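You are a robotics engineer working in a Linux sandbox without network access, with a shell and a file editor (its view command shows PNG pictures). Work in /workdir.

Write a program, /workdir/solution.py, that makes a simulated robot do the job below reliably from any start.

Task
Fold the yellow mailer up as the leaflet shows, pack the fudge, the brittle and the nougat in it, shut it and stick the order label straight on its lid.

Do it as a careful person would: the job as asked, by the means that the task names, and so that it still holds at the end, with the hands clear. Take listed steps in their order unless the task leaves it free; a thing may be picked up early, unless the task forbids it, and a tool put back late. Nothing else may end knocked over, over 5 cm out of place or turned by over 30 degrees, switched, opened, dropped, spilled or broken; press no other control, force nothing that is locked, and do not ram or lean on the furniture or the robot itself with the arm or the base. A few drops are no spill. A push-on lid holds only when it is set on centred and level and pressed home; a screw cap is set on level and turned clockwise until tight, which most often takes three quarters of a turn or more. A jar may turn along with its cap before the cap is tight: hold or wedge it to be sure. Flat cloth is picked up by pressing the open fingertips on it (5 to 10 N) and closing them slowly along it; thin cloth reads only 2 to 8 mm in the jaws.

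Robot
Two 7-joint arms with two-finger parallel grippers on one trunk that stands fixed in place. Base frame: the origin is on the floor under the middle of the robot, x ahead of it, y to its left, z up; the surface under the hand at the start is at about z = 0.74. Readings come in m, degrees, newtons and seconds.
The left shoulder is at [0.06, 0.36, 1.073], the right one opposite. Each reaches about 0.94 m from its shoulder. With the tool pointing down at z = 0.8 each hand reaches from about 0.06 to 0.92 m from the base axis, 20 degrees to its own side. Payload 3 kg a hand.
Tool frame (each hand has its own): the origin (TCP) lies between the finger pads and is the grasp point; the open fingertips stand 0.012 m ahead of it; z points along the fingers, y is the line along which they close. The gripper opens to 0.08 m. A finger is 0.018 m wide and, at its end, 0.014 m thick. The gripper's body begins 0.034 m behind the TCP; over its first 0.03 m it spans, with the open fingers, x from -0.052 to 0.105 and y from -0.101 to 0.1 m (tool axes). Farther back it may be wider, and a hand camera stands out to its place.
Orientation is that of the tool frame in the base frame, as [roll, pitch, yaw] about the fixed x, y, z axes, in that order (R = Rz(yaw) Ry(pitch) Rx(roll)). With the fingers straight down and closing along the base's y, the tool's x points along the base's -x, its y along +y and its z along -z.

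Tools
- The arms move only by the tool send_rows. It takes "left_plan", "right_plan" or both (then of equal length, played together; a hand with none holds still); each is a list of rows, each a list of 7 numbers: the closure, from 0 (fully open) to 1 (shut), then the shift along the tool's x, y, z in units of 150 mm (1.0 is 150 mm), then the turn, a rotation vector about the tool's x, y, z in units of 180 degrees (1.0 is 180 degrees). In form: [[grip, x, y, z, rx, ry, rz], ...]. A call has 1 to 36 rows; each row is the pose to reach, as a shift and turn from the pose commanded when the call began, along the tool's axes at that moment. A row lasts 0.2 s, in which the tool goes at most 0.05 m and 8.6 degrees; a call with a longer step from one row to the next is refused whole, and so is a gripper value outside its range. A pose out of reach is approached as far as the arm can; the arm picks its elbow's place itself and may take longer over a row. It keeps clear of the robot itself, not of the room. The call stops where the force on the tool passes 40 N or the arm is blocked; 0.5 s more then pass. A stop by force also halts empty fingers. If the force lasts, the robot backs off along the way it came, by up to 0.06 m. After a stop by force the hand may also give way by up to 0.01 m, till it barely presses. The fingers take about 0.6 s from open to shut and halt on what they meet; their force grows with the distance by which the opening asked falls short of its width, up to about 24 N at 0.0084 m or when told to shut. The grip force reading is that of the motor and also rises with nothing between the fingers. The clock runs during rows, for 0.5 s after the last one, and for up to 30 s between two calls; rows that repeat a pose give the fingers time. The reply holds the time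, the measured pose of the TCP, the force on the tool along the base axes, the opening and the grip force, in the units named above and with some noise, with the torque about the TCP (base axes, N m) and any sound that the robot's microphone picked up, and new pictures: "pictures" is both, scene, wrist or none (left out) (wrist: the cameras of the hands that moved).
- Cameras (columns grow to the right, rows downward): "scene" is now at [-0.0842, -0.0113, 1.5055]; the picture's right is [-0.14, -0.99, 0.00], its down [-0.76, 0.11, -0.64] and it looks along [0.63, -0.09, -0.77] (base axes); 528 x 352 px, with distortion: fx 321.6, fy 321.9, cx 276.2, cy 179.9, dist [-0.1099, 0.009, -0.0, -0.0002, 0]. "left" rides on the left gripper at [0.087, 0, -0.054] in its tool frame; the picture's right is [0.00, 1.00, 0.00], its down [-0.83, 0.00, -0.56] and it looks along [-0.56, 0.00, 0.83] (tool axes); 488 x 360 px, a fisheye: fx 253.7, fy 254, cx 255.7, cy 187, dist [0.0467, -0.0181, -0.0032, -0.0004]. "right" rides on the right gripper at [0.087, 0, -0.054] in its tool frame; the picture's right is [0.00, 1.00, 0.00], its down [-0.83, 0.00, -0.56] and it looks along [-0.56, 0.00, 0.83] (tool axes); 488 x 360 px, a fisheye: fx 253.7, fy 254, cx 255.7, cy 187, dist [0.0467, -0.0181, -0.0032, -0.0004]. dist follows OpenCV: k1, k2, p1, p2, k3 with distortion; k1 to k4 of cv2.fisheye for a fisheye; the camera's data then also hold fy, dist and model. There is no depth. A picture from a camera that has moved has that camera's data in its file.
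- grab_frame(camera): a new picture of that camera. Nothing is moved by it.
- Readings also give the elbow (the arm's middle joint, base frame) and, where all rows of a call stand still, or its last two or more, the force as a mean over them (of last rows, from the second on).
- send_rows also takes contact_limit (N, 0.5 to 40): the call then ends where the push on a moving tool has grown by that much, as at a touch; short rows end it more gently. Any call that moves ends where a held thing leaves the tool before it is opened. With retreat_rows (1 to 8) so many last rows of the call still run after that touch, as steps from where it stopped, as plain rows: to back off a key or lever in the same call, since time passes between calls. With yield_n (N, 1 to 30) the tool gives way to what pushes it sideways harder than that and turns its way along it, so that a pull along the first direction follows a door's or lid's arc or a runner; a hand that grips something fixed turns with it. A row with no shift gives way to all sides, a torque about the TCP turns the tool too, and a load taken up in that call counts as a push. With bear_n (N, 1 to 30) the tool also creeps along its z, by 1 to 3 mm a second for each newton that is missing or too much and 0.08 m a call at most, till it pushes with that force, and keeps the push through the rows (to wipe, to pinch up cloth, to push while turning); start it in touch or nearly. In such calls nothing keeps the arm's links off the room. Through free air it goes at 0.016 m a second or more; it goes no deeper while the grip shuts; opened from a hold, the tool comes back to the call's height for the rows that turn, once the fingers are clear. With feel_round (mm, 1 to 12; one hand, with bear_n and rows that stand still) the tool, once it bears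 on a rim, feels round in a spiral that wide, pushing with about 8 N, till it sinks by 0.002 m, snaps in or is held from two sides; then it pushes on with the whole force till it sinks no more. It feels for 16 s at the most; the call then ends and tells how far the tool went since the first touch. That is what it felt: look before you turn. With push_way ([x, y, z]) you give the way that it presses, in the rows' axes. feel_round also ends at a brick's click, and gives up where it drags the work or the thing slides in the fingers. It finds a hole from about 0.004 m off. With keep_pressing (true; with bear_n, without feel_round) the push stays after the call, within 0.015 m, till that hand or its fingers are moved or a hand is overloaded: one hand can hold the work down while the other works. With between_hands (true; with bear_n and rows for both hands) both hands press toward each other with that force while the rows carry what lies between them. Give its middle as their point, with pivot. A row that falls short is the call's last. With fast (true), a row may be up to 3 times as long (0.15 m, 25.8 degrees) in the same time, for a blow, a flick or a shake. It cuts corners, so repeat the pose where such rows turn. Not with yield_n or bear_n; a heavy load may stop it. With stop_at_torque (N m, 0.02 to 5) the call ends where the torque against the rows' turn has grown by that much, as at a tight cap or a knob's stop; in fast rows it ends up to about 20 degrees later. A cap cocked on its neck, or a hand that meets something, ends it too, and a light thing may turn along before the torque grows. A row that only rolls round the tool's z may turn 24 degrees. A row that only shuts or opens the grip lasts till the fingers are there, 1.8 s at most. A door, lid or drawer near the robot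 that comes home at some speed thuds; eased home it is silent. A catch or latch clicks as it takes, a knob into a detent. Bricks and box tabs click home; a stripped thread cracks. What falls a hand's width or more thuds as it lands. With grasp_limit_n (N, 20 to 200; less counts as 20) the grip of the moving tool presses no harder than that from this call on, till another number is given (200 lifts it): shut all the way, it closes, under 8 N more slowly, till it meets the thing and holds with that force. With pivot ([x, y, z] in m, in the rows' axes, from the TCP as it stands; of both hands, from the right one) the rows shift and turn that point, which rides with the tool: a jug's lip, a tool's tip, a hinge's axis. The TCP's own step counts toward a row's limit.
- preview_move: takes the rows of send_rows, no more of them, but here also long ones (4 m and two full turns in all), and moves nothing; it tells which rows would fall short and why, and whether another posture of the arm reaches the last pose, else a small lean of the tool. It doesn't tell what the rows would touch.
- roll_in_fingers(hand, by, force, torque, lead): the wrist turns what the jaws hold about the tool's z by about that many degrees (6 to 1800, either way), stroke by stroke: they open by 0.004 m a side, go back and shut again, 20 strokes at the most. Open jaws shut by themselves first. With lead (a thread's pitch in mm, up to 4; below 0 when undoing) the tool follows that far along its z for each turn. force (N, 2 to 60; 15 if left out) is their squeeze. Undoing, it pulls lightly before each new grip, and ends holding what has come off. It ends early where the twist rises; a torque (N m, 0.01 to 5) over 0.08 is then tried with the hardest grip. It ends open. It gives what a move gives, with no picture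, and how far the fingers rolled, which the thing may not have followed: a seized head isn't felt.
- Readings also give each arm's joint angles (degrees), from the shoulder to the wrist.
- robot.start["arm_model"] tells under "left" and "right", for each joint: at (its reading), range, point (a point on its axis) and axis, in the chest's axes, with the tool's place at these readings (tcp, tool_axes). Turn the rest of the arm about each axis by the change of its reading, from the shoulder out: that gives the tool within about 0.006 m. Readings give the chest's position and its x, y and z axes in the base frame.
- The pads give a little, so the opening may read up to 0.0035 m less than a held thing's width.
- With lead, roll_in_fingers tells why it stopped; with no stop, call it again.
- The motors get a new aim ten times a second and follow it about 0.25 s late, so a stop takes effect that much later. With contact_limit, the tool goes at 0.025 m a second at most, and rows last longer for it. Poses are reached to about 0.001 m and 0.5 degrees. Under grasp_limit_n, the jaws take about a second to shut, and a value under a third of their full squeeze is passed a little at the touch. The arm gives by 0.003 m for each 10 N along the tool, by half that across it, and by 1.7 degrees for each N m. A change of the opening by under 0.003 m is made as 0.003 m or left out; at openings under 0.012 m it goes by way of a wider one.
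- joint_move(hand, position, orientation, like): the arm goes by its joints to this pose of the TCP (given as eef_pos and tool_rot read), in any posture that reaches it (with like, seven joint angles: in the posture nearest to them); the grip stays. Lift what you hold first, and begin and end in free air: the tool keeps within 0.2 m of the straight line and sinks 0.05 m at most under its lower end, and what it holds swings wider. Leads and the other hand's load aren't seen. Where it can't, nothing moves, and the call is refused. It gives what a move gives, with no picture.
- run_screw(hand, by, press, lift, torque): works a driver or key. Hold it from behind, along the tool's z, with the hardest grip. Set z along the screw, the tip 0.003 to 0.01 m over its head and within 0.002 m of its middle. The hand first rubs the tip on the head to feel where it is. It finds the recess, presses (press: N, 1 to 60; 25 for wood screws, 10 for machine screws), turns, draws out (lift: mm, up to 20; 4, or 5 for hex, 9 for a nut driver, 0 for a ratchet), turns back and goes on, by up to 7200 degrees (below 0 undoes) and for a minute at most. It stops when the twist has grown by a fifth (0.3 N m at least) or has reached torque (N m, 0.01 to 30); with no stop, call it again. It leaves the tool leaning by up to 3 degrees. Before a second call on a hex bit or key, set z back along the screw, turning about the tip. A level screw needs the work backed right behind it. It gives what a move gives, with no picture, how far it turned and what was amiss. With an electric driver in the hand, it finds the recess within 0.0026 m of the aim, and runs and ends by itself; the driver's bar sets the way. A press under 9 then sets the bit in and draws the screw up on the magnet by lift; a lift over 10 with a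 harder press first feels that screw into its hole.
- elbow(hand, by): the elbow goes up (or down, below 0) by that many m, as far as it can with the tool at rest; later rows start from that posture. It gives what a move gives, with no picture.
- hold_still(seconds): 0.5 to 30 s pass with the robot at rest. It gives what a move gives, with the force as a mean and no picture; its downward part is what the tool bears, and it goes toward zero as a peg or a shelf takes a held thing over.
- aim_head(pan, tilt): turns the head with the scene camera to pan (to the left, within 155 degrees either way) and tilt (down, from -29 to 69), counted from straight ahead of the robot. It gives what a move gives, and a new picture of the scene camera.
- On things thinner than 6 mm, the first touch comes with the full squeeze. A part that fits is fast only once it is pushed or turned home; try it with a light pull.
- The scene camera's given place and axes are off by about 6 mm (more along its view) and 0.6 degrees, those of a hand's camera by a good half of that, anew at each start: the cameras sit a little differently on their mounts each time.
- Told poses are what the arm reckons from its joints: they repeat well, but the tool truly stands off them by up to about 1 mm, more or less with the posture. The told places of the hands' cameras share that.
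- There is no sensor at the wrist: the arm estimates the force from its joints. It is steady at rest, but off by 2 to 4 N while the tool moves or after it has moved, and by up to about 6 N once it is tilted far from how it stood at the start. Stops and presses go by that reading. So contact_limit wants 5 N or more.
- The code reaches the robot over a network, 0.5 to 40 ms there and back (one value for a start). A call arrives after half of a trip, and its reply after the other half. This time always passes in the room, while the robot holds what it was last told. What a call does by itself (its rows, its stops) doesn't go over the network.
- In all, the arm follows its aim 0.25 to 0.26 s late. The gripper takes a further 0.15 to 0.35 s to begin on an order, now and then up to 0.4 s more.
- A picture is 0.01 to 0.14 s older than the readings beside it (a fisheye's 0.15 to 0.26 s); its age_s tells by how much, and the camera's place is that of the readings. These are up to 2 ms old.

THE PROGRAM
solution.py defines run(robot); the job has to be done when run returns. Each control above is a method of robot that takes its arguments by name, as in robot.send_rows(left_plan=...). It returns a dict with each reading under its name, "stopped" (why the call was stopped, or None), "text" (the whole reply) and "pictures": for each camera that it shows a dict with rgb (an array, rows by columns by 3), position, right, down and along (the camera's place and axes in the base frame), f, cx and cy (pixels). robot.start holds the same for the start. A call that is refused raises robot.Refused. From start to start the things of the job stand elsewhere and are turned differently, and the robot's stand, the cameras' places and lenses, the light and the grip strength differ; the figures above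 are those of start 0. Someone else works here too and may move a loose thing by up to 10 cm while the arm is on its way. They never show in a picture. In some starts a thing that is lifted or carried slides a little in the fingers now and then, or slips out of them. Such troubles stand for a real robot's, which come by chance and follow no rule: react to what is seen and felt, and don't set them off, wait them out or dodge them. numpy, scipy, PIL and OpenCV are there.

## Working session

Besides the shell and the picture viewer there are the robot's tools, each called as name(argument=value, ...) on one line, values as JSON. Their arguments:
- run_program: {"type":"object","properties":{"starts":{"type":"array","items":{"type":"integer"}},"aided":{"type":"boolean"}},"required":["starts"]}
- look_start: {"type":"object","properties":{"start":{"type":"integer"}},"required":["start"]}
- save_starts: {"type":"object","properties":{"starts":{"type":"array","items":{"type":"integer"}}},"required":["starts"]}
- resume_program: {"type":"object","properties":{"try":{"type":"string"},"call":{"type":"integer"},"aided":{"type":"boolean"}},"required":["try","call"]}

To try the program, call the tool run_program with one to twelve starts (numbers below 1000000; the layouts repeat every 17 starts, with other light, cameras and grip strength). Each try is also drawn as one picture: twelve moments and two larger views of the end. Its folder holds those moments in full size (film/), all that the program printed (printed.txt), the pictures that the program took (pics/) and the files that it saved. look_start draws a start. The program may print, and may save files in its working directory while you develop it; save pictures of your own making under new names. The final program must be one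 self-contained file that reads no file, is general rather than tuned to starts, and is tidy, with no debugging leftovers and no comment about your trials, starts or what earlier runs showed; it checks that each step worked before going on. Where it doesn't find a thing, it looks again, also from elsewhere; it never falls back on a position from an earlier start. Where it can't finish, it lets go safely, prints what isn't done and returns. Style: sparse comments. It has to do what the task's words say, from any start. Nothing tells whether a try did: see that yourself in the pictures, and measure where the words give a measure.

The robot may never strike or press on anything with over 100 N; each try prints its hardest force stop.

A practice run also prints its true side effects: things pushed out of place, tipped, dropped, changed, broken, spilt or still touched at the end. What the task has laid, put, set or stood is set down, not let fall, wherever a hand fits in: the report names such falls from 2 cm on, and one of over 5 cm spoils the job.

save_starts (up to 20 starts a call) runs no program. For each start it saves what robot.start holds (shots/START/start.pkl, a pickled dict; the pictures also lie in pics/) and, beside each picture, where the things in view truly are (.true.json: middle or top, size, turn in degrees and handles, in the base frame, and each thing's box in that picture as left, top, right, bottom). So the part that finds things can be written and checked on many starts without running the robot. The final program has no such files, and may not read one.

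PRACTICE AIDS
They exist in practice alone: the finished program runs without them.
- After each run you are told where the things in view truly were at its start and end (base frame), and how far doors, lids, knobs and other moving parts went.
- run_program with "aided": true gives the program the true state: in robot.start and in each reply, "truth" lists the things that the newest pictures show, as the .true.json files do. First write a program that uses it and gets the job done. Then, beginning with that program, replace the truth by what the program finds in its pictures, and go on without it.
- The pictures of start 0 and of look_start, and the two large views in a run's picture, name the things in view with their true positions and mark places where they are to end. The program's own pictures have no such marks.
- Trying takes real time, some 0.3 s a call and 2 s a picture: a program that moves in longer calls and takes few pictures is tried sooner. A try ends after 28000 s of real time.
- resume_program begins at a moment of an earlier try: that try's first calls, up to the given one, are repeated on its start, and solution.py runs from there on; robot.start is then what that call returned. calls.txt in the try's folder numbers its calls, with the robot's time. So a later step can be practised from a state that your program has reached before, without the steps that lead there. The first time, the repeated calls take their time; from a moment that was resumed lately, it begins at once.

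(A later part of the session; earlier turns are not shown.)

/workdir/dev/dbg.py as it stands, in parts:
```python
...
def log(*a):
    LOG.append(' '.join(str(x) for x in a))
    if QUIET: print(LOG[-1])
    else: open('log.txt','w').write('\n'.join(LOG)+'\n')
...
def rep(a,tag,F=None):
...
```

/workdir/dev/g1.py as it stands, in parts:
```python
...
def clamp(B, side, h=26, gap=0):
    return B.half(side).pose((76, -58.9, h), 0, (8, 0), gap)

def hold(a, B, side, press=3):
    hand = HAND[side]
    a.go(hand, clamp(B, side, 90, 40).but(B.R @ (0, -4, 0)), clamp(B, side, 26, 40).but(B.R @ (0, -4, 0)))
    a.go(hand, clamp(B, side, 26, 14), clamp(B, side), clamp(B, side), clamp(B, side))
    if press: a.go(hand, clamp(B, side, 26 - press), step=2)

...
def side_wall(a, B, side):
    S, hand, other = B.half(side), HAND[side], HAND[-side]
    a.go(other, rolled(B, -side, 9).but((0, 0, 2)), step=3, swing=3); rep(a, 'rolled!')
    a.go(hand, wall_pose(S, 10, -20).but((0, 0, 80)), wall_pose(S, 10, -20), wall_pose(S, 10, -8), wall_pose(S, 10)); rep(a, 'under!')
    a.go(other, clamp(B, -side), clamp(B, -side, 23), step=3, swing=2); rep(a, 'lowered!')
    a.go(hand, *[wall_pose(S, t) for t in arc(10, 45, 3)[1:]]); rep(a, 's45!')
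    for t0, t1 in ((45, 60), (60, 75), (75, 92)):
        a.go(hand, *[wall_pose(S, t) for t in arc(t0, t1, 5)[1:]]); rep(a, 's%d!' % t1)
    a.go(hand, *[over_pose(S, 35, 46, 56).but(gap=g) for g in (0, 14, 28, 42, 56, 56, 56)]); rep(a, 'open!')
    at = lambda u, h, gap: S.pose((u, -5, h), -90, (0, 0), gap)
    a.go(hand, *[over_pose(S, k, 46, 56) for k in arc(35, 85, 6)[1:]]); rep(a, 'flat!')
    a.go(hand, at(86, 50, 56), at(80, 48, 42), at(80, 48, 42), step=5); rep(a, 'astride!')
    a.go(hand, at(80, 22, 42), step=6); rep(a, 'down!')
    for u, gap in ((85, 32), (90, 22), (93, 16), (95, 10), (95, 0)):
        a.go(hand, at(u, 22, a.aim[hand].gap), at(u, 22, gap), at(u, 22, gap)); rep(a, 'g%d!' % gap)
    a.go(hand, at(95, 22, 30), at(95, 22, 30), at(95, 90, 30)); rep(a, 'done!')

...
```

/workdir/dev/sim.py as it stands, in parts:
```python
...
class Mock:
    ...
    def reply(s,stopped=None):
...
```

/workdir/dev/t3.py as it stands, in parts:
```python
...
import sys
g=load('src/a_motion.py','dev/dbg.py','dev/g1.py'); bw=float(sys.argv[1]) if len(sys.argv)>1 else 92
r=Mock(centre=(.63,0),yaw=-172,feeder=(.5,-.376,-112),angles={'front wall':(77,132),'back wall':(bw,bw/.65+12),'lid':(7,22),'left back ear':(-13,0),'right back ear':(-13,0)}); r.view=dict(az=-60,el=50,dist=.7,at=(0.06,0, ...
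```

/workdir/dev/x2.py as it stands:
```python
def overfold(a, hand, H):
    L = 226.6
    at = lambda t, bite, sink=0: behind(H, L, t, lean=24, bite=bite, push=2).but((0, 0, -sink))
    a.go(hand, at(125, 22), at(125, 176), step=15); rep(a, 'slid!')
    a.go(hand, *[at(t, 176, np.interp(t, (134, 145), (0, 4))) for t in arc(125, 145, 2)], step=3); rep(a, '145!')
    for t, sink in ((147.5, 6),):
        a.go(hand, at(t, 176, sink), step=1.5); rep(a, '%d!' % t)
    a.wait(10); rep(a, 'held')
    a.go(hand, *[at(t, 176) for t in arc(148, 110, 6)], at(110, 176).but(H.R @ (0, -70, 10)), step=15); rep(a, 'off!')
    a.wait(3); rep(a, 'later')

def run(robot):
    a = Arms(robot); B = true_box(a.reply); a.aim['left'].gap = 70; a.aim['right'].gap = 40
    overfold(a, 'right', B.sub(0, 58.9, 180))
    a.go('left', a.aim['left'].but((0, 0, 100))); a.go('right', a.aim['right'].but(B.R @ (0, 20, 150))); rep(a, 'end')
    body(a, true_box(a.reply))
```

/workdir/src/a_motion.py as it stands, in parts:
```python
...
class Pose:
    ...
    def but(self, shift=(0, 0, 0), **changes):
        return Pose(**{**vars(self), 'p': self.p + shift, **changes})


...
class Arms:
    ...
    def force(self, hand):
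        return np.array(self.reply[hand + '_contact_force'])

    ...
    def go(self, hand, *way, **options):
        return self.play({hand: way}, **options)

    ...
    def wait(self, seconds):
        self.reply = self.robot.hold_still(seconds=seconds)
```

```bash
cd /workdir; python - <<'E'
s=open('dev/g1.py').read()
s=s.replace('h=26','h=32').replace('side, 26','side, 32').replace('26 - press','32 - press').replace('-1, 23)','-1, 29)').replace('-side, 23)','-side, 29)').replace('(76, -58.9','(74, -58.9').replace('22.3','24.3')
open('dev/g1.py','w').write(s)
E
cat src/a_motion.py dev/dbg.py dev/f4.py dev/g1.py dev/x2.py > solution.py; grep -n "26\|32" dev/g1.py | cut -c1-140 | head
```

```text
5:def clamp(B, side, h=32, gap=0):
10:    a.go(hand, clamp(B, side, 90, 40).but(B.R @ (0, -4, 0)), clamp(B, side, 32, 40).but(B.R @ (0, -4, 0)))
11:    a.go(hand, clamp(B, side, 32, 14), clamp(B, side), clamp(B, side), clamp(B, side))
12:    if press: a.go(hand, clamp(B, side, 32 - press), step=2)
16:    a.go(hand, clamp(B, side), clamp(B, side, 32, 30), clamp(B, side, 32, 30), clamp(B, side, 100, 30))
22:BACK_EAR = np.array([(-25, 46, 30, 15, 32, -3, 78), (0, 48, 32, 13, 30, 0, 78), (30, 48, 30, -5, 28, 0, 72), (60, 46, 35, -45, 24, -13, 5
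49:def rolled(B, side, t, h=32):
81:    for u, gap in ((85, 32), (90, 22), (93, 16), (95, 10), (95, 0)):
```

resume_program(try="030_start9", call=36, aided=true)

```text
start 9: the program ran to its end; ended at 261 s after 81 calls; force stops 0; side effects: none; picture: runs/034_start9/film.png
truly, at the start (base frame, m): yellow mailer middle [0.629, -0.001, 0.741], turned -172.0 degrees; fudge middle [0.499, 0.239, 0.748], turned 129.0 degrees; yellow mailer inside top [0.629, -0.005, 0.743], turned -172.0 degrees; brittle middle [0.656, 0.316, 0.748], turned -70.0 degrees; nougat middle [0.496, 0.387, 0.748], turned 102.0 degrees; order label middle [0.46, -0.359, 0.815], turned -112.0 degrees; yellow mailer right back ear middle [0.522, -0.105, 0.741], turned to 0.0 degrees (shut 90.0, open 0.0); yellow mailer right lid wing middle [0.547, -0.192, 0.741], turned to 0.0 degrees (shut 90.0, open 0.0); yellow mailer right outer wall middle [0.502, -0.02, 0.741], turned to -0.0 degrees (shut 90.0, open 0.0); yellow mailer back wall middle [0.642, -0.089, 0.741], turned to -0.0 degrees (shut 90.0, open 0.0); yellow mailer right wall top middle [0.469, -0.025, 0.741], turned to 0.0 degrees (shut 90.0, open 0.0); yellow mailer right inner wall middle [0.437, -0.029, 0.741], turned to 0.0 degrees (shut 90.0, open 0.0); yellow mailer lid middle [0.654, -0.175, 0.741], turned to -0.0 degrees (shut 90.0, open 0.0); yellow mailer right front ear middle [0.496, 0.068, 0.741], turned to -0.0 degrees (shut 90.0, open 0.0); yellow mailer tuck flap middle [0.666, -0.257, 0.741], turned to -0.0 degrees (shut 90.0, open 0.0); yellow mailer front wall middle [0.616, 0.086, 0.741], turned to 0.0 degrees (shut 90.0, open 0.0)
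truly, at the end (base frame, m): yellow mailer middle [0.622, -0.002, 0.741], turned -90.0 degrees; fudge middle [0.499, 0.239, 0.748], turned 129.0 degrees; yellow mailer inside top [0.626, -0.002, 0.743], turned -90.0 degrees; brittle middle [0.656, 0.316, 0.748], turned -70.0 degrees; nougat middle [0.496, 0.387, 0.748], turned 102.0 degrees; order label middle [0.459, -0.36, 0.815], turned -112.0 degrees; yellow mailer right inner wall middle [0.621, -0.122, 0.805], turned to 68.1 degrees (shut 90.0, open 0.0); yellow mailer left inner wall middle [0.622, 0.115, 0.811], turned to 64.1 degrees (shut 90.0, open 0.0); yellow mailer right wall top middle [0.621, -0.144, 0.785], turned to 32.5 degrees (shut 90.0, open 0.0); yellow mailer left wall top middle [0.622, 0.136, 0.789], turned to 27.1 degrees (shut 90.0, open 0.0); yellow mailer right front ear middle [0.582, -0.1, 0.774], turned to 81.7 degrees (shut 90.0, open 0.0); yellow mailer left front ear middle [0.583, 0.098, 0.774], turned to 79.3 degrees (shut 90.0, open 0.0); yellow mailer right outer wall middle [0.621, -0.122, 0.762], turned to 42.9 degrees (shut 90.0, open 0.0); yellow mailer right lid wing middle [0.707, -0.111, 0.856], turned to -1.4 degrees (shut 90.0, open 0.0); yellow mailer left outer wall middle [0.622, 0.116, 0.764], turned to 48.7 degrees (shut 90.0, open 0.0); yellow mailer left lid wing middle [0.707, 0.106, 0.856], turned to 0.0 degrees (shut 90.0, open 0.0)
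truly, parts that move: yellow mailer right back ear turns from 90 (shut) to 0 (open) degrees: 0 at the start, -28.6 to 129 on the way, 73.2 at the end; yellow mailer right lid wing turns from 90 (shut) to 0 (open) degrees: 0 at the start, -1.4 to 0 on the way, -1.4 at the end; yellow mailer right outer wall turns from 90 (shut) to 0 (open) degrees: -0 at the start, -0 to 90.5 on the way, 42.9 at the end; yellow mailer back wall turns from 90 (shut) to 0 (open) degrees: -0 at the start, -0 to 148.3 on the way, 84.5 at the end; yellow mailer right wall top turns from 90 (shut) to 0 (open) degrees: 0 at the start, -0.1 to 64 on the way, 32.5 at the end; yellow mailer right inner wall turns from 90 (shut) to 0 (open) degrees: 0 at the start, 0 to 122.7 on the way, 68.1 at the end; yellow mailer lid turns from 90 (shut) to 0 (open) degrees: -0 at the start, -0 to 16.5 on the way, 6.6 at the end; yellow mailer right front ear turns from 90 (shut) to 0 (open) degrees: -0 at the start, -1 to 145.1 on the way, 81.7 at the end
```

```bash
cd /workdir; ./lg 9 | sed -E 's/ (lfe|rfe|lbe|low|lwt)=-?[01]\.[0-9]//g'
```

```text
/workdir/runs/034_start9
slid! 80.2 bw=124 l=8 fw=78 [631,-3,741 y-172.0 t0]  L[0.4,-3.4,12.6] R[-0.3,1.4,3.7]  
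145! 82.9 bw=140 rbe=-6 l=8 fw=78 lbe=-6 [631,-3,741 y-172.0 t0]  L[-0.0,-3.0,12.2] R[2.8,5.1,16.0]  
147! 84.0 bw=144 l=8 rbe=-14 fw=78 lbe=-14 [631,-3,741 y-172.0 t0]  L[-0.4,-3.1,12.3] R[4.9,5.1,18.9]  
held 94.5 bw=148 l=8 rbe=-29 fw=78 lbe=-29 [631,-3,741 y-172.0 t0]  L[-0.4,-2.9,12.2] R[2.6,-0.3,14.0]  
off! 97.6 bw=89 l=8 rbe=-13 lbe=-13 [631,-3,741 y-172.0 t0]  L[0.3,-4.5,13.1] R[-1.2,0.6,-1.0]  
later 101.1 bw=89 l=8 rbe=-13 lbe=-13 [631,-3,741 y-172.0 t0]  L[0.2,-3.1,12.5] R[-1.3,0.2,-0.9]  
end 103.5 tf=1.0 rbe=-13 l=8 bw=89 [631,-3,741 y-172.0 t0]  L[-1.4,-1.4,-0.3]  
pinched! 116.0 fw=90 lbe=-13 bw=84 l=8 [631,-4,742 y-172.0 t0]  L[-2.0,0.4,1.7]  
carried! 120.8 fw=89 lbe=-13 bw=82 l=8 [621,0,742 y-90.0 t0]  L[-0.8,3.1,3.3]  
pressed 121.7 fw=90 lbe=-13 bw=82 l=8 [621,0,742 y-90.0 t0]  L[-3.2,0.6,11.3]  
be! 124.1 rbe=-10 fw=90 [621,0,742 y-90.0 t0]  L[-2.0,2.3,9.6] R[-0.7,-0.2,0.5]  
be0! 125.4 rbe=1.7 fw=90 [620,-1,742 y-90.0 t0]  L[-2.1,1.8,10.0] R[-0.9,1.0,-0.3]  
be45! 128.2 rbe=48 fw=90 [620,-1,742 y-90.0 t1]  L[-2.0,1.9,10.4] R[0.9,0.9,-0.4]  
be90! 131.3 rbe=93 fw=90 bw=84 [621,0,742 y-90.0 t0]  L[-2.2,2.0,10.1] R[0.3,1.0,0.6]  
be135! 134.8 rbe=129 bw=78 fw=90 l=8 [622,0,742 y-89.0 t0]  L[-2.6,1.7,9.9] R[0.8,0.1,0.2]  
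be off! 141.0 fw=90 rbe=73 [621,0,742 y-90.0 t0]  L[-1.9,2.0,10.1] R[-1.6,-0.2,0.0]  
fe! 144.1 fw=90 lbe=-13 bw=78 [621,0,742 y-90.0 t0]  L[-1.7,1.9,9.4] R[0.7,0.8,1.6]  
fe90! 147.0 rfe=90 fw=89 rbe=73 [623,1,742 y-89.0 t0]  L[-1.8,2.6,9.3] R[3.7,-1.2,0.3]  
fe142! 148.7 rfe=145 fw=89 rbe=73 lbe=-13 [622,0,742 y-90.0 t0]  L[-2.6,2.0,9.2] R[0.6,1.1,0.5]  
fe off! 154.6 fw=89 rfe=82 lbe=-13 bw=78 [621,0,742 y-90.0 t0]  L[-2.5,1.8,9.9] R[0.0,1.8,-0.9]  
rolled! 155.9 fw=89 rfe=82 low=2.5 lwt=3.8 rbe=73 [621,3,756 y-90.0 t6]  L[1.9,2.7,4.1] R[0.7,1.8,-0.8]  
under! 158.0 fw=90 low=2.5 lwt=3.5 lbe=-13 rfe=82 [621,3,755 y-90.0 t6]  L[-1.1,2.7,3.0] R[1.1,0.3,0.5]  
lowered! 159.7 riw=4.5 rwt=5 fw=90 row=8 rfe=82 rbe=73 [621,1,741 y-90.0 t0]  L[-5.1,0.1,6.7] R[3.5,0.7,-0.6]  
s45! 162.6 riw=10 rwt=11 fw=89 row=35 rfe=84 rbe=73 [622,0,742 y-89.0 t0]  L[-4.0,1.2,6.7] R[0.9,0.3,-2.3]  
s60! 164.3 riw=8 rwt=8 fw=89 row=52 rfe=86 rbe=77 [623,0,742 y-89.0 t0]  L[-1.3,1.5,7.4] R[1.9,0.2,0.4]  
s75! 166.1 riw=6 rwt=7 fw=89 row=70 rfe=88 rbe=83 [623,0,742 y-89.0 t0]  L[-1.6,1.2,6.8] R[1.9,-1.2,-1.2]  
s92! 167.5 riw=6 rwt=6 fw=89 row=88 rfe=89 rbe=89 [622,0,742 y-90.0 t0]  L[-2.6,1.3,7.1] R[1.6,0.9,0.5]  
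open! 170.4 riw=14 rwt=23 fw=89 row=90 rfe=90 rbe=92 [622,0,742 y-90.0 t0]  L[-3.0,1.0,7.1] R[2.8,1.1,-0.6]  
flat! 172.7 rwt=64 riw=19 row=90 rfe=90 rbe=98 fw=89 [622,0,741 y-90.0 t0]  L[-2.3,1.3,7.1] R[1.6,0.7,2.3]  
astride! 174.8 riw=53 rwt=62 row=89 rfe=90 rbe=93 fw=89 [622,0,741 y-90.0 t0]  L[-2.8,1.4,6.2] R[3.3,-0.8,4.3]  
down! 176.3 riw=86 row=90 rfe=90 rwt=55 rbe=93 fw=89 bw=78 [622,0,741 y-90.0 t0]  L[-2.3,1.1,6.6] R[-0.2,0.0,4.0]  
g32! 177.8 riw=98 row=89 rfe=89 rwt=52 rbe=89 fw=89 bw=79 [621,-1,742 y-90.0 t0]  L[-0.9,1.7,6.5] R[1.8,0.2,1.0]  
g22! 179.2 riw=110 row=89 rfe=90 rwt=50 rbe=89 fw=89 bw=79 [621,-1,742 y-90.0 t0]  L[-1.9,0.2,1.2] R[0.1,0.7,-1.9] stopped in row 2 (right hand): the held thing left the tool;
g16! 181.2 riw=115 row=90 rfe=90 rwt=53 rbe=90 fw=89 bw=80 [621,-2,742 y-90.0 t0]  L[-0.3,0.8,0.7] R[-1.4,0.3,0.0]  
g10! 182.5 riw=123 row=90 rfe=90 rwt=56 rbe=90 fw=89 [621,-1,742 y-90.0 t0]  L[-1.7,0.3,0.7] R[0.4,0.6,0.6] stopped in row 3 (right hand): the held thing left the tool; 
g0! 183.6 riw=122 row=90 rfe=90 rwt=57 rbe=90 fw=89 [621,0,742 y-90.0 t0]  L[-2.4,0.0,1.1] R[2.0,1.3,0.4]  
done! 185.4 riw=68 rwt=32 rfe=86 fw=89 row=51 rbe=80 [621,-1,742 y-90.0 t0]  L[-0.3,-0.1,3.2] R[0.5,-0.5,0.9]  
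swapped 188.4 riw=68 rwt=32 rfe=82 row=50 rbe=79 l=8 fw=79 bw=81 [621,-1,741 y-90.0 t0]  L[-1.6,2.1,0.3] R[1.0,-0.3,0.4]  
held! 194.2 rfe=86 fw=90 riw=76 row=42 rwt=35 rbe=75 bw=80 [620,-2,742 y-90.0 t0]  L[-1.1,2.4,0.0] R[-0.6,-0.5,7.7]  
be! 196.3 rfe=87 lbe=-17 riw=76 fw=91 row=42 rwt=35 [621,-8,741 y-92.0 t0]  L[-17.9,8.5,10.8] R[7.3,-4.3,11.8]  
be0! 197.6 rfe=87 lbe=2.8 riw=76 fw=91 row=42 rwt=35 [621,-8,741 y-92.0 t0]  L[-7.2,5.6,11.9] R[9.5,-4.1,10.5]  
be45! 199.7 rfe=86 lbe=40 fw=90 riw=76 row=42 rwt=35 [623,-7,741 y-92.0 t0]  L[-7.3,-1.6,11.5] R[4.1,-1.4,8.1]  
be90! 201.8 rfe=85 lbe=77 fw=89 riw=76 row=42 rwt=35 [629,-8,741 y-95.0 t0]  L[-2.5,-2.2,6.6] R[0.5,1.8,3.0]  
be135! 204.0 rfe=84 lbe=107 fw=88 riw=76 row=42 rwt=35 bw=92 [632,-10,741 y-97.0 t0]  L[0.5,-2.8,8.5] R[-3.0,3.3,3.4]  
be off! 210.8 rfe=86 fw=90 riw=76 row=42 lbe=60 rwt=35 rbe=82 [621,-2,742 y-90.0 t0]  L[0.1,2.3,0.3] R[0.4,-0.1,6.5]  
fe! 213.7 rfe=86 fw=90 riw=76 row=42 rwt=35 rbe=82 bw=86 [621,-2,742 y-90.0 t0]  L[-1.4,1.3,-0.9] R[-0.9,-0.2,8.1]  
fe90! 216.6 rfe=86 lfe=86 fw=90 riw=76 row=42 rwt=35 rbe=81 lbe=60 [623,-3,741 y-91.0 t0]  L[-1.6,1.7,0.6] R[-0.6,0.2,5.7]  
fe142! 218.3 rfe=86 lfe=140 fw=90 riw=76 row=42 rwt=35 rbe=81 lbe=60 [621,-2,742 y-90.0 t0]  L[-1.4,2.6,0.3] R[0.6,-0.4,6.5]  
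fe off! 224.1 rfe=86 fw=90 riw=76 row=42 rwt=35 lfe=79 rbe=81 bw=86 [621,-2,742 y-90.0 t0]  L[-0.6,1.2,1.0] R[-0.0,-0.7,5.6]  
rolled! 225.4 rfe=85 fw=89 lfe=79 riw=76 row=42 rwt=35 rbe=81 [621,-4,758 y-90.0 t9]  L[-0.6,1.3,1.3] R[-0.1,0.1,-0.1]  
under! 227.5 rfe=84 fw=89 riw=76 row=42 rwt=35 rbe=80 bw=84 [620,-4,758 y-90.0 t9]  L[-1.5,1.9,-1.2] R[-0.9,0.4,1.3]  
lowered! 229.2 liw=2.4 rfe=86 lwt=2.9 fw=90 riw=76 row=43 rwt=35 rbe=80 low=6 lbe=60 [621,-2,742 y-90.0 t0]  L[-1.7,2.1,-1.0] R[0.9,-1.2,7.8]  
s45! 232.1 liw=14 rfe=84 lwt=20 fw=88 riw=76 row=43 rwt=35 low=26 rbe=74 lfe=80 [623,-3,742 y-91.0 t0]  L[-2.2,2.1,0.0] R[0.6,0.0,6.5]  
s60! 233.8 liw=9 rfe=84 lwt=16 fw=89 riw=76 row=43 rwt=35 low=45 lfe=85 rbe=73 [624,-4,742 y-91.0 t0]  L[-1.4,2.3,-0.1] R[-0.6,1.8,6.9]  
s75! 235.5 liw=7 rfe=85 lwt=13 fw=89 riw=76 row=43 rwt=35 low=64 lfe=87 lbe=78 [624,-4,742 y-91.0 t0]  L[-2.5,0.9,0.9] R[-1.5,2.4,6.4]  
s92! 236.8 liw=6 rfe=85 lwt=12 fw=89 riw=76 row=43 low=82 rwt=35 lfe=89 lbe=86 [624,-4,742 y-91.0 t0]  L[-2.0,2.3,1.1] R[-1.3,1.6,7.5]  
open! 239.6 rfe=85 liw=12 lwt=20 fw=89 riw=76 row=43 low=90 rwt=35 lfe=90 lbe=92 [623,-3,742 y-91.0 t0]  L[-2.9,0.5,0.7] R[1.2,0.8,8.1]  
flat! 241.8 lwt=56 liw=26 rfe=85 low=90 lfe=90 lbe=99 fw=89 riw=76 row=43 rwt=35 [623,-3,741 y-91.0 t0]  L[-0.7,1.3,3.5] R[0.6,1.5,7.7]  
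astride! 244.0 lwt=37 liw=81 low=88 rfe=85 lfe=89 lbe=90 fw=89 riw=76 row=43 rwt=35 [622,-3,741 y-90.0 t0]  L[-1.1,2.2,5.4] R[0.2,1.4,7.2]  
down! 245.5 liw=100 lwt=27 low=90 rfe=85 lfe=90 lbe=92 fw=89 riw=76 row=43 rwt=35 [622,-3,741 y-90.0 t0]  L[0.2,-0.2,29.1] R[-0.3,2.2,6.4]  
g32! 247.0 liw=108 lwt=23 low=89 lfe=90 rfe=85 lbe=89 fw=89 riw=76 row=43 rwt=35 [622,-3,741 y-90.0 t0]  L[7.9,2.9,25.4] R[-1.1,1.9,5.9]  
g22! 248.1 liw=109 lwt=22 low=89 lfe=90 rfe=85 lbe=89 fw=89 riw=76 row=43 rwt=35 [622,-1,741 y-90.0 t0]  L[13.8,0.7,25.2] R[-4.3,2.7,5.8]  
g16! 249.2 liw=110 lwt=23 low=89 lfe=90 rfe=85 lbe=89 fw=89 riw=76 row=43 rwt=35 [621,1,741 y-90.0 t0]  L[17.3,0.6,22.7] R[-5.6,3.2,5.6]  
g10! 250.5 liw=110 lwt=24 low=89 lfe=90 rfe=85 lbe=89 fw=89 riw=76 row=43 rwt=35 [621,2,741 y-90.0 t0]  L[18.6,1.0,20.5] R[-7.7,3.9,5.5]  
g0! 251.6 liw=111 low=89 lwt=25 lfe=90 rfe=85 lbe=89 fw=89 riw=76 row=43 rwt=35 [621,2,741 y-90.0 t0]  L[16.2,0.7,20.2] R[-8.1,4.4,5.0]  
done! 254.3 liw=71 rfe=85 lwt=28 lfe=87 low=56 fw=89 riw=76 lbe=77 row=43 rwt=35 [621,1,745 y-90.0 t2]  L[0.5,1.8,-0.2] R[-0.8,1.0,-0.1] stopped in row 4 (left hand): the held thing left the tool;  
box! 260.9 riw=68 liw=64 rwt=32 lwt=27 rfe=82 lfe=79 row=43 rlw=-1.4 low=49 [622,-2,741 y-90.0 t0]  L[-1.0,2.8,-0.4] R[-1.1,1.2,-0.8]  
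```

```bash
cd /workdir; grep -E "^(down|g[0-9]+|astride)" runs/034_start9/log.txt | sed -E 's/ (lfe|rfe|lbe|low|lwt|fw)=-?[0-9.]+//g; s/\[6[0-9]+,[^]]*\]//' | cut -c1-260; grep -E "17[4-9]\.|18[0-5]\." runs/034_start9/calls.txt | paste - - - -; ls shots/0 shots/0/pics; ls v/*leaf* 2>/dev/null
```

```text
astride! 174.8 riw=53 rwt=62 row=89 rbe=93   L[-76.2,-60.4,39.7] F[-2.8,1.4,6.2] g2.9/28 R[79.2,-6.6,61.0] F[3.3,-0.8,4.3] g42.4/2  
down! 176.3 riw=86 row=90 rwt=55 rbe=93 bw=78   L[-76.2,-60.4,39.7] F[-2.3,1.1,6.6] g2.9/28 R[78.7,-7.0,35.2] F[-0.2,0.0,4.0] g42.0/1  
g32! 177.8 riw=98 row=89 rwt=52 rbe=89 bw=79   L[-76.6,-59.5,39.7] F[-0.9,1.7,6.5] g2.9/28 R[83.6,-5.9,34.0] F[1.8,0.2,1.0] g33.2/4  
g22! 179.2 riw=110 row=89 rwt=50 rbe=89 bw=79   L[-76.1,-59.6,39.8] F[-1.9,0.2,1.2] g2.9/28 R[88.4,-5.9,34.4] F[0.1,0.7,-1.9] g23.3/12 stopped in row 2 (right hand): the held thing left the tool; 
g16! 181.2 riw=115 row=90 rwt=53 rbe=90 bw=80   L[-76.6,-59.5,39.8] F[-0.3,0.8,0.7] g2.9/28 R[90.7,-6.3,34.5] F[-1.4,0.3,0.0] g17.6/10  
g10! 182.5 riw=123 row=90 rwt=56 rbe=90   L[-76.2,-59.4,39.8] F[-1.7,0.3,0.7] g2.9/28 R[94.6,-5.6,33.8] F[0.4,0.6,0.6] g9.2/25 stopped in row 3 (right hand): the held thing left the tool; 
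g0! 183.6 riw=122 row=90 rwt=57 rbe=90   L[-75.7,-59.3,39.9] F[-2.4,0.0,1.1] g2.9/28 R[95.3,-5.7,33.7] F[2.0,1.3,0.4] g9.0/24  
astride! 244.0 liw=81 riw=76 row=43 rwt=35   L[-82.7,-6.9,61.8] F[-1.1,2.2,5.4] g42.0/0 R[73.4,-60.0,43.7] F[0.2,1.4,7.2] g2.9/28  
down! 245.5 liw=100 riw=76 row=43 rwt=35   L[-79.0,-4.6,49.4] F[0.2,-0.2,29.1] g42.4/1 R[73.4,-60.0,43.7] F[-0.3,2.2,6.4] g2.9/28  
g32! 247.0 liw=108 riw=76 row=43 rwt=35   L[-80.8,-4.7,48.5] F[7.9,2.9,25.4] g39.9/27 R[72.9,-60.1,43.7] F[-1.1,1.9,5.9] g2.9/29  
g22! 248.1 liw=109 riw=76 row=43 rwt=35   L[-81.2,-5.4,47.8] F[13.8,0.7,25.2] g39.5/25 R[73.1,-60.7,43.7] F[-4.3,2.7,5.8] g2.9/28  
g16! 249.2 liw=110 riw=76 row=43 rwt=35   L[-80.5,-4.6,47.3] F[17.3,0.6,22.7] g38.9/24 R[74.0,-59.8,43.7] F[-5.6,3.2,5.6] g2.9/28  
g10! 250.5 liw=110 riw=76 row=43 rwt=35   L[-80.9,-5.1,46.3] F[18.6,1.0,20.5] g38.0/22 R[74.1,-60.0,43.6] F[-7.7,3.9,5.5] g2.9/28  
g0! 251.6 liw=111 riw=76 row=43 rwt=35   L[-81.5,-5.1,45.9] F[16.2,0.7,20.2] g37.0/24 R[74.0,-60.0,43.6] F[-8.1,4.4,5.0] g2.9/28  
73 174.8 s send_rows	74 176.3 s send_rows	75 177.8 s send_rows	76 179.2 s send_rows
77 181.2 s send_rows	78 182.5 s send_rows	79 183.6 s send_rows	80 185.4 s send_rows
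shots/0:
pics
start.pkl

shots/0/pics:
000_left.json
000_left.png
000_left.true.json
000_right.json
000_right.png
000_right.true.json
000_scene.json
000_scene.png
000_scene.true.json
```

```bash
cd /workdir; cat > dev/x3.py <<'E'
def run(robot):
    a = Arms(robot); a.aim['left'].gap = 0; a.aim['right'].gap = 0
    for i in range(6):
        a.go('right', a.aim['right'].but((0, 0, -2))); a.wait(2); rep(a, 'z%d' % i)
        if a.force('right')[2] > 25: break
    log(a.reply['text'])
    a.go('right', a.aim['right'].but((0, 0, 6), gap=20), a.aim['right'].but((0, 0, 10), gap=40), a.aim['right'].but((0, 0, 10), gap=40)); rep(a, 'open')
    a.go('right', a.aim['right'].but((0, 0, 60))); rep(a, 'up')
E
cat src/a_motion.py dev/dbg.py dev/x3.py > solution.py
```

```text
(no output)
```

resume_program(try="034_start9", call=79, aided=true)

```text
start 9: the program ran to its end; ended at 205 s after 14 calls; force stops 0; side effects: sw box front is still touched; picture: runs/035_start9/film.png
truly, at the start (base frame, m): yellow mailer middle [0.629, -0.001, 0.741], turned -172.0 degrees; fudge middle [0.499, 0.239, 0.748], turned 129.0 degrees; yellow mailer inside top [0.629, -0.005, 0.743], turned -172.0 degrees; brittle middle [0.656, 0.316, 0.748], turned -70.0 degrees; nougat middle [0.496, 0.387, 0.748], turned 102.0 degrees; order label middle [0.46, -0.359, 0.815], turned -112.0 degrees; yellow mailer right back ear middle [0.522, -0.105, 0.741], turned to 0.0 degrees (shut 90.0, open 0.0); yellow mailer right lid wing middle [0.547, -0.192, 0.741], turned to 0.0 degrees (shut 90.0, open 0.0); yellow mailer right outer wall middle [0.502, -0.02, 0.741], turned to -0.0 degrees (shut 90.0, open 0.0); yellow mailer back wall middle [0.642, -0.089,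 0.741], turned to -0.0 degrees (shut 90.0, open 0.0); yellow mailer right wall top middle [0.469, -0.025, 0.741], turned to 0.0 degrees (shut 90.0, open 0.0); yellow mailer right inner wall middle [0.437, -0.029, 0.741], turned to 0.0 degrees (shut 90.0, open 0.0); yellow mailer lid middle [0.654, -0.175, 0.741], turned to -0.0 degrees (shut 90.0, open 0.0); yellow mailer right front ear middle [0.496, 0.068, 0.741], turned to -0.0 degrees (shut 90.0, open 0.0); yellow mailer tuck flap middle [0.666, -0.257, 0.741], turned to -0.0 degrees (shut 90.0, open 0.0); yellow mailer front wall middle [0.616, 0.086, 0.741], turned to 0.0 degrees (shut 90.0, open 0.0)
truly, at the end (base frame, m): yellow mailer middle [0.621, -0.001, 0.742], turned -90.0 degrees; fudge middle [0.499, 0.239, 0.748], turned 129.0 degrees; yellow mailer inside top [0.625, -0.001, 0.743], turned -90.0 degrees; brittle middle [0.656, 0.316, 0.748], turned -70.0 degrees; nougat middle [0.496, 0.387, 0.748], turned 102.0 degrees; order label middle [0.459, -0.36, 0.815], turned -112.0 degrees; yellow mailer right inner wall middle [0.621, -0.111, 0.807], turned to 70.9 degrees (shut 90.0, open 0.0); yellow mailer left front ear middle [0.562, 0.12, 0.77], turned to -0.9 degrees (shut 90.0, open 0.0); yellow mailer right wall top middle [0.621, -0.136, 0.791], turned to 32.6 degrees (shut 90.0, open 0.0); yellow mailer right front ear middle [0.588, -0.097, 0.77], turned to 86.3 degrees (shut 90.0, open 0.0); yellow mailer right outer wall middle [0.621, -0.118, 0.765], turned to 51.1 degrees (shut 90.0, open 0.0); yellow mailer right back ear middle [0.658, -0.1, 0.773], turned to 80.6 degrees (shut 90.0, open 0.0); yellow mailer front wall middle [0.562, -0.001, 0.771], turned to 89.3 degrees (shut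 90.0, open 0.0); yellow mailer right lid wing middle [0.689, -0.11, 0.859], turned to 0.0 degrees (shut 90.0, open 0.0); yellow mailer left outer wall middle [0.622, 0.127, 0.742], turned to 0.7 degrees (shut 90.0, open 0.0); yellow mailer left wall top middle [0.622, 0.16, 0.742], turned to 1.3 degrees (shut 90.0, open 0.0)
truly, parts that move: yellow mailer right back ear turns from 90 (shut) to 0 (open) degrees: 0 at the start, -28.6 to 129 on the way, 80.6 at the end; yellow mailer right lid wing turns from 90 (shut) to 0 (open) degrees: 0 at the start, 0 to 0 on the way, 0 at the end; yellow mailer right outer wall turns from 90 (shut) to 0 (open) degrees: -0 at the start, -0 to 90.5 on the way, 51.1 at the end; yellow mailer back wall turns from 90 (shut) to 0 (open) degrees: -0 at the start, -0 to 148.3 on the way, 80.4 at the end; yellow mailer right wall top turns from 90 (shut) to 0 (open) degrees: 0 at the start, -0.1 to 64 on the way, 32.6 at the end; yellow mailer right inner wall turns from 90 (shut) to 0 (open) degrees: 0 at the start, 0 to 122.7 on the way, 70.9 at the end; yellow mailer lid turns from 90 (shut) to 0 (open) degrees: -0 at the start, -0 to 16.5 on the way, 7.6 at the end; yellow mailer right front ear turns from 90 (shut) to 0 (open) degrees: -0 at the start, -1 to 145.1 on the way, 86.3 at the end
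```

```bash
cd /workdir; ./lg 9 p | sed -E 's/ (lfe|rfe|lbe|low|lwt)=-?[01]\.[0-9]//g'
```

```text
/workdir/runs/035_start9
z0 186.8 riw=120 row=90 rfe=90 rwt=59 rbe=90 fw=89 [621,-1,742 y-90.0 t0]  L[-76.6,-59.5,39.9] F[-1.8,0.1,1.0] g2.9/28 R[94.5,-5.6,33.6] F[0.4,1.3,2.0] g8.8/24  
z1 190.0 riw=120 row=90 rfe=90 rwt=60 rbe=90 fw=89 [622,0,742 y-90.0 t0]  L[-75.8,-60.5,39.9] F[-2.3,0.8,0.3] g2.9/27 R[95.3,-6.4,33.5] F[2.8,-1.0,6.9] g9.0/24  
z2 193.2 riw=120 row=90 rfe=90 rwt=60 rbe=90 fw=89 [621,0,742 y-90.0 t0]  L[-75.7,-59.5,40.0] F[-2.2,0.3,0.5] g2.9/28 R[95.2,-5.4,33.4] F[1.4,1.0,9.4] g9.0/24  
z3 196.4 riw=119 row=90 rfe=90 rwt=60 rbe=90 fw=89 [622,0,742 y-90.0 t0]  L[-75.8,-60.6,40.0] F[-2.3,0.6,0.3] g2.9/28 R[95.2,-6.3,33.3] F[2.2,-1.0,13.9] g9.0/25  
z4 199.6 riw=119 row=90 rfe=90 rwt=61 rbe=90 fw=89 [622,0,742 y-90.0 t0]  L[-75.8,-60.6,40.0] F[-2.5,1.3,-0.2] g2.9/28 R[95.1,-6.1,33.2] F[3.5,-3.1,18.6] g9.0/24  
z5 202.8 riw=119 row=90 rfe=90 rwt=61 rbe=90 fw=89 [622,0,742 y-90.0 t0]  L[-75.9,-60.6,40.0] F[-2.9,1.3,0.0] g2.9/28 R[94.9,-5.7,32.9] F[4.1,-4.1,22.2] g9.0/24  
time_s: 202.8
left_eef_pos: [0.5614, 0.0759, 0.78]
left_tool_rot: [179.4, 7.9, 89.9]
left_contact_force: [1.3, 2.9, 0.0]
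left_mean force: [1.56, 2.62, -0.22]
left_ft_torque: [-0.14, 0.03, 0.06]
left_finger_gap: 0.0029
left_grip_force: 27.6
left_joint angles: [30.8, 32.7, -1.0, 122.3, 19.5, 21.8, -78.1]
left_elbow: [0.2668, 0.238, 1.2941]
right_eef_pos: [0.6163, -0.0949, 0.7729]
right_tool_rot: [179.8, 0.5, -179.9]
right_contact_force: [-4.1, -4.1, 22.2]
right_mean force: [-5.0, -4.64, 23.56]
right_ft_torque: [0.06, 0.0, 0.05]
right_finger_gap: 0.009
right_grip_force: 24.4
right_joint angles: [12.1, 39.6, 13.1, 110.7, -16.3, 30.9, 36.1]
right_elbow: [0.3141, -0.2867, 1.2649]
chest position: [-0.0007, 0.0, 1.073]
chest axes: [[1.0, 0.0, 0.0006], [0.0, 1.0, 0.0], [-0.0006, 0.0, 1.0]]
head pan, tilt: [-1.2, 49.2]
open 203.9 row=89 riw=104 rfe=89 rwt=54 rbe=89 fw=89 [621,-2,742 y-90.0 t0]  L[-76.9,-59.3,39.8] F[0.5,0.9,0.5] g2.9/28 R[92.5,-6.7,31.6] F[-0.7,1.2,0.2] g40.1/0  
up 204.9 riw=71 rwt=33 rfe=86 row=51 rbe=81 fw=89 [621,-1,742 y-90.0 t0]  L[-76.4,-59.1,39.6] F[-0.7,1.8,-0.1] g2.9/28 R[94.3,-6.7,92.1] F[1.1,1.2,0.2] g39.9/0  
```

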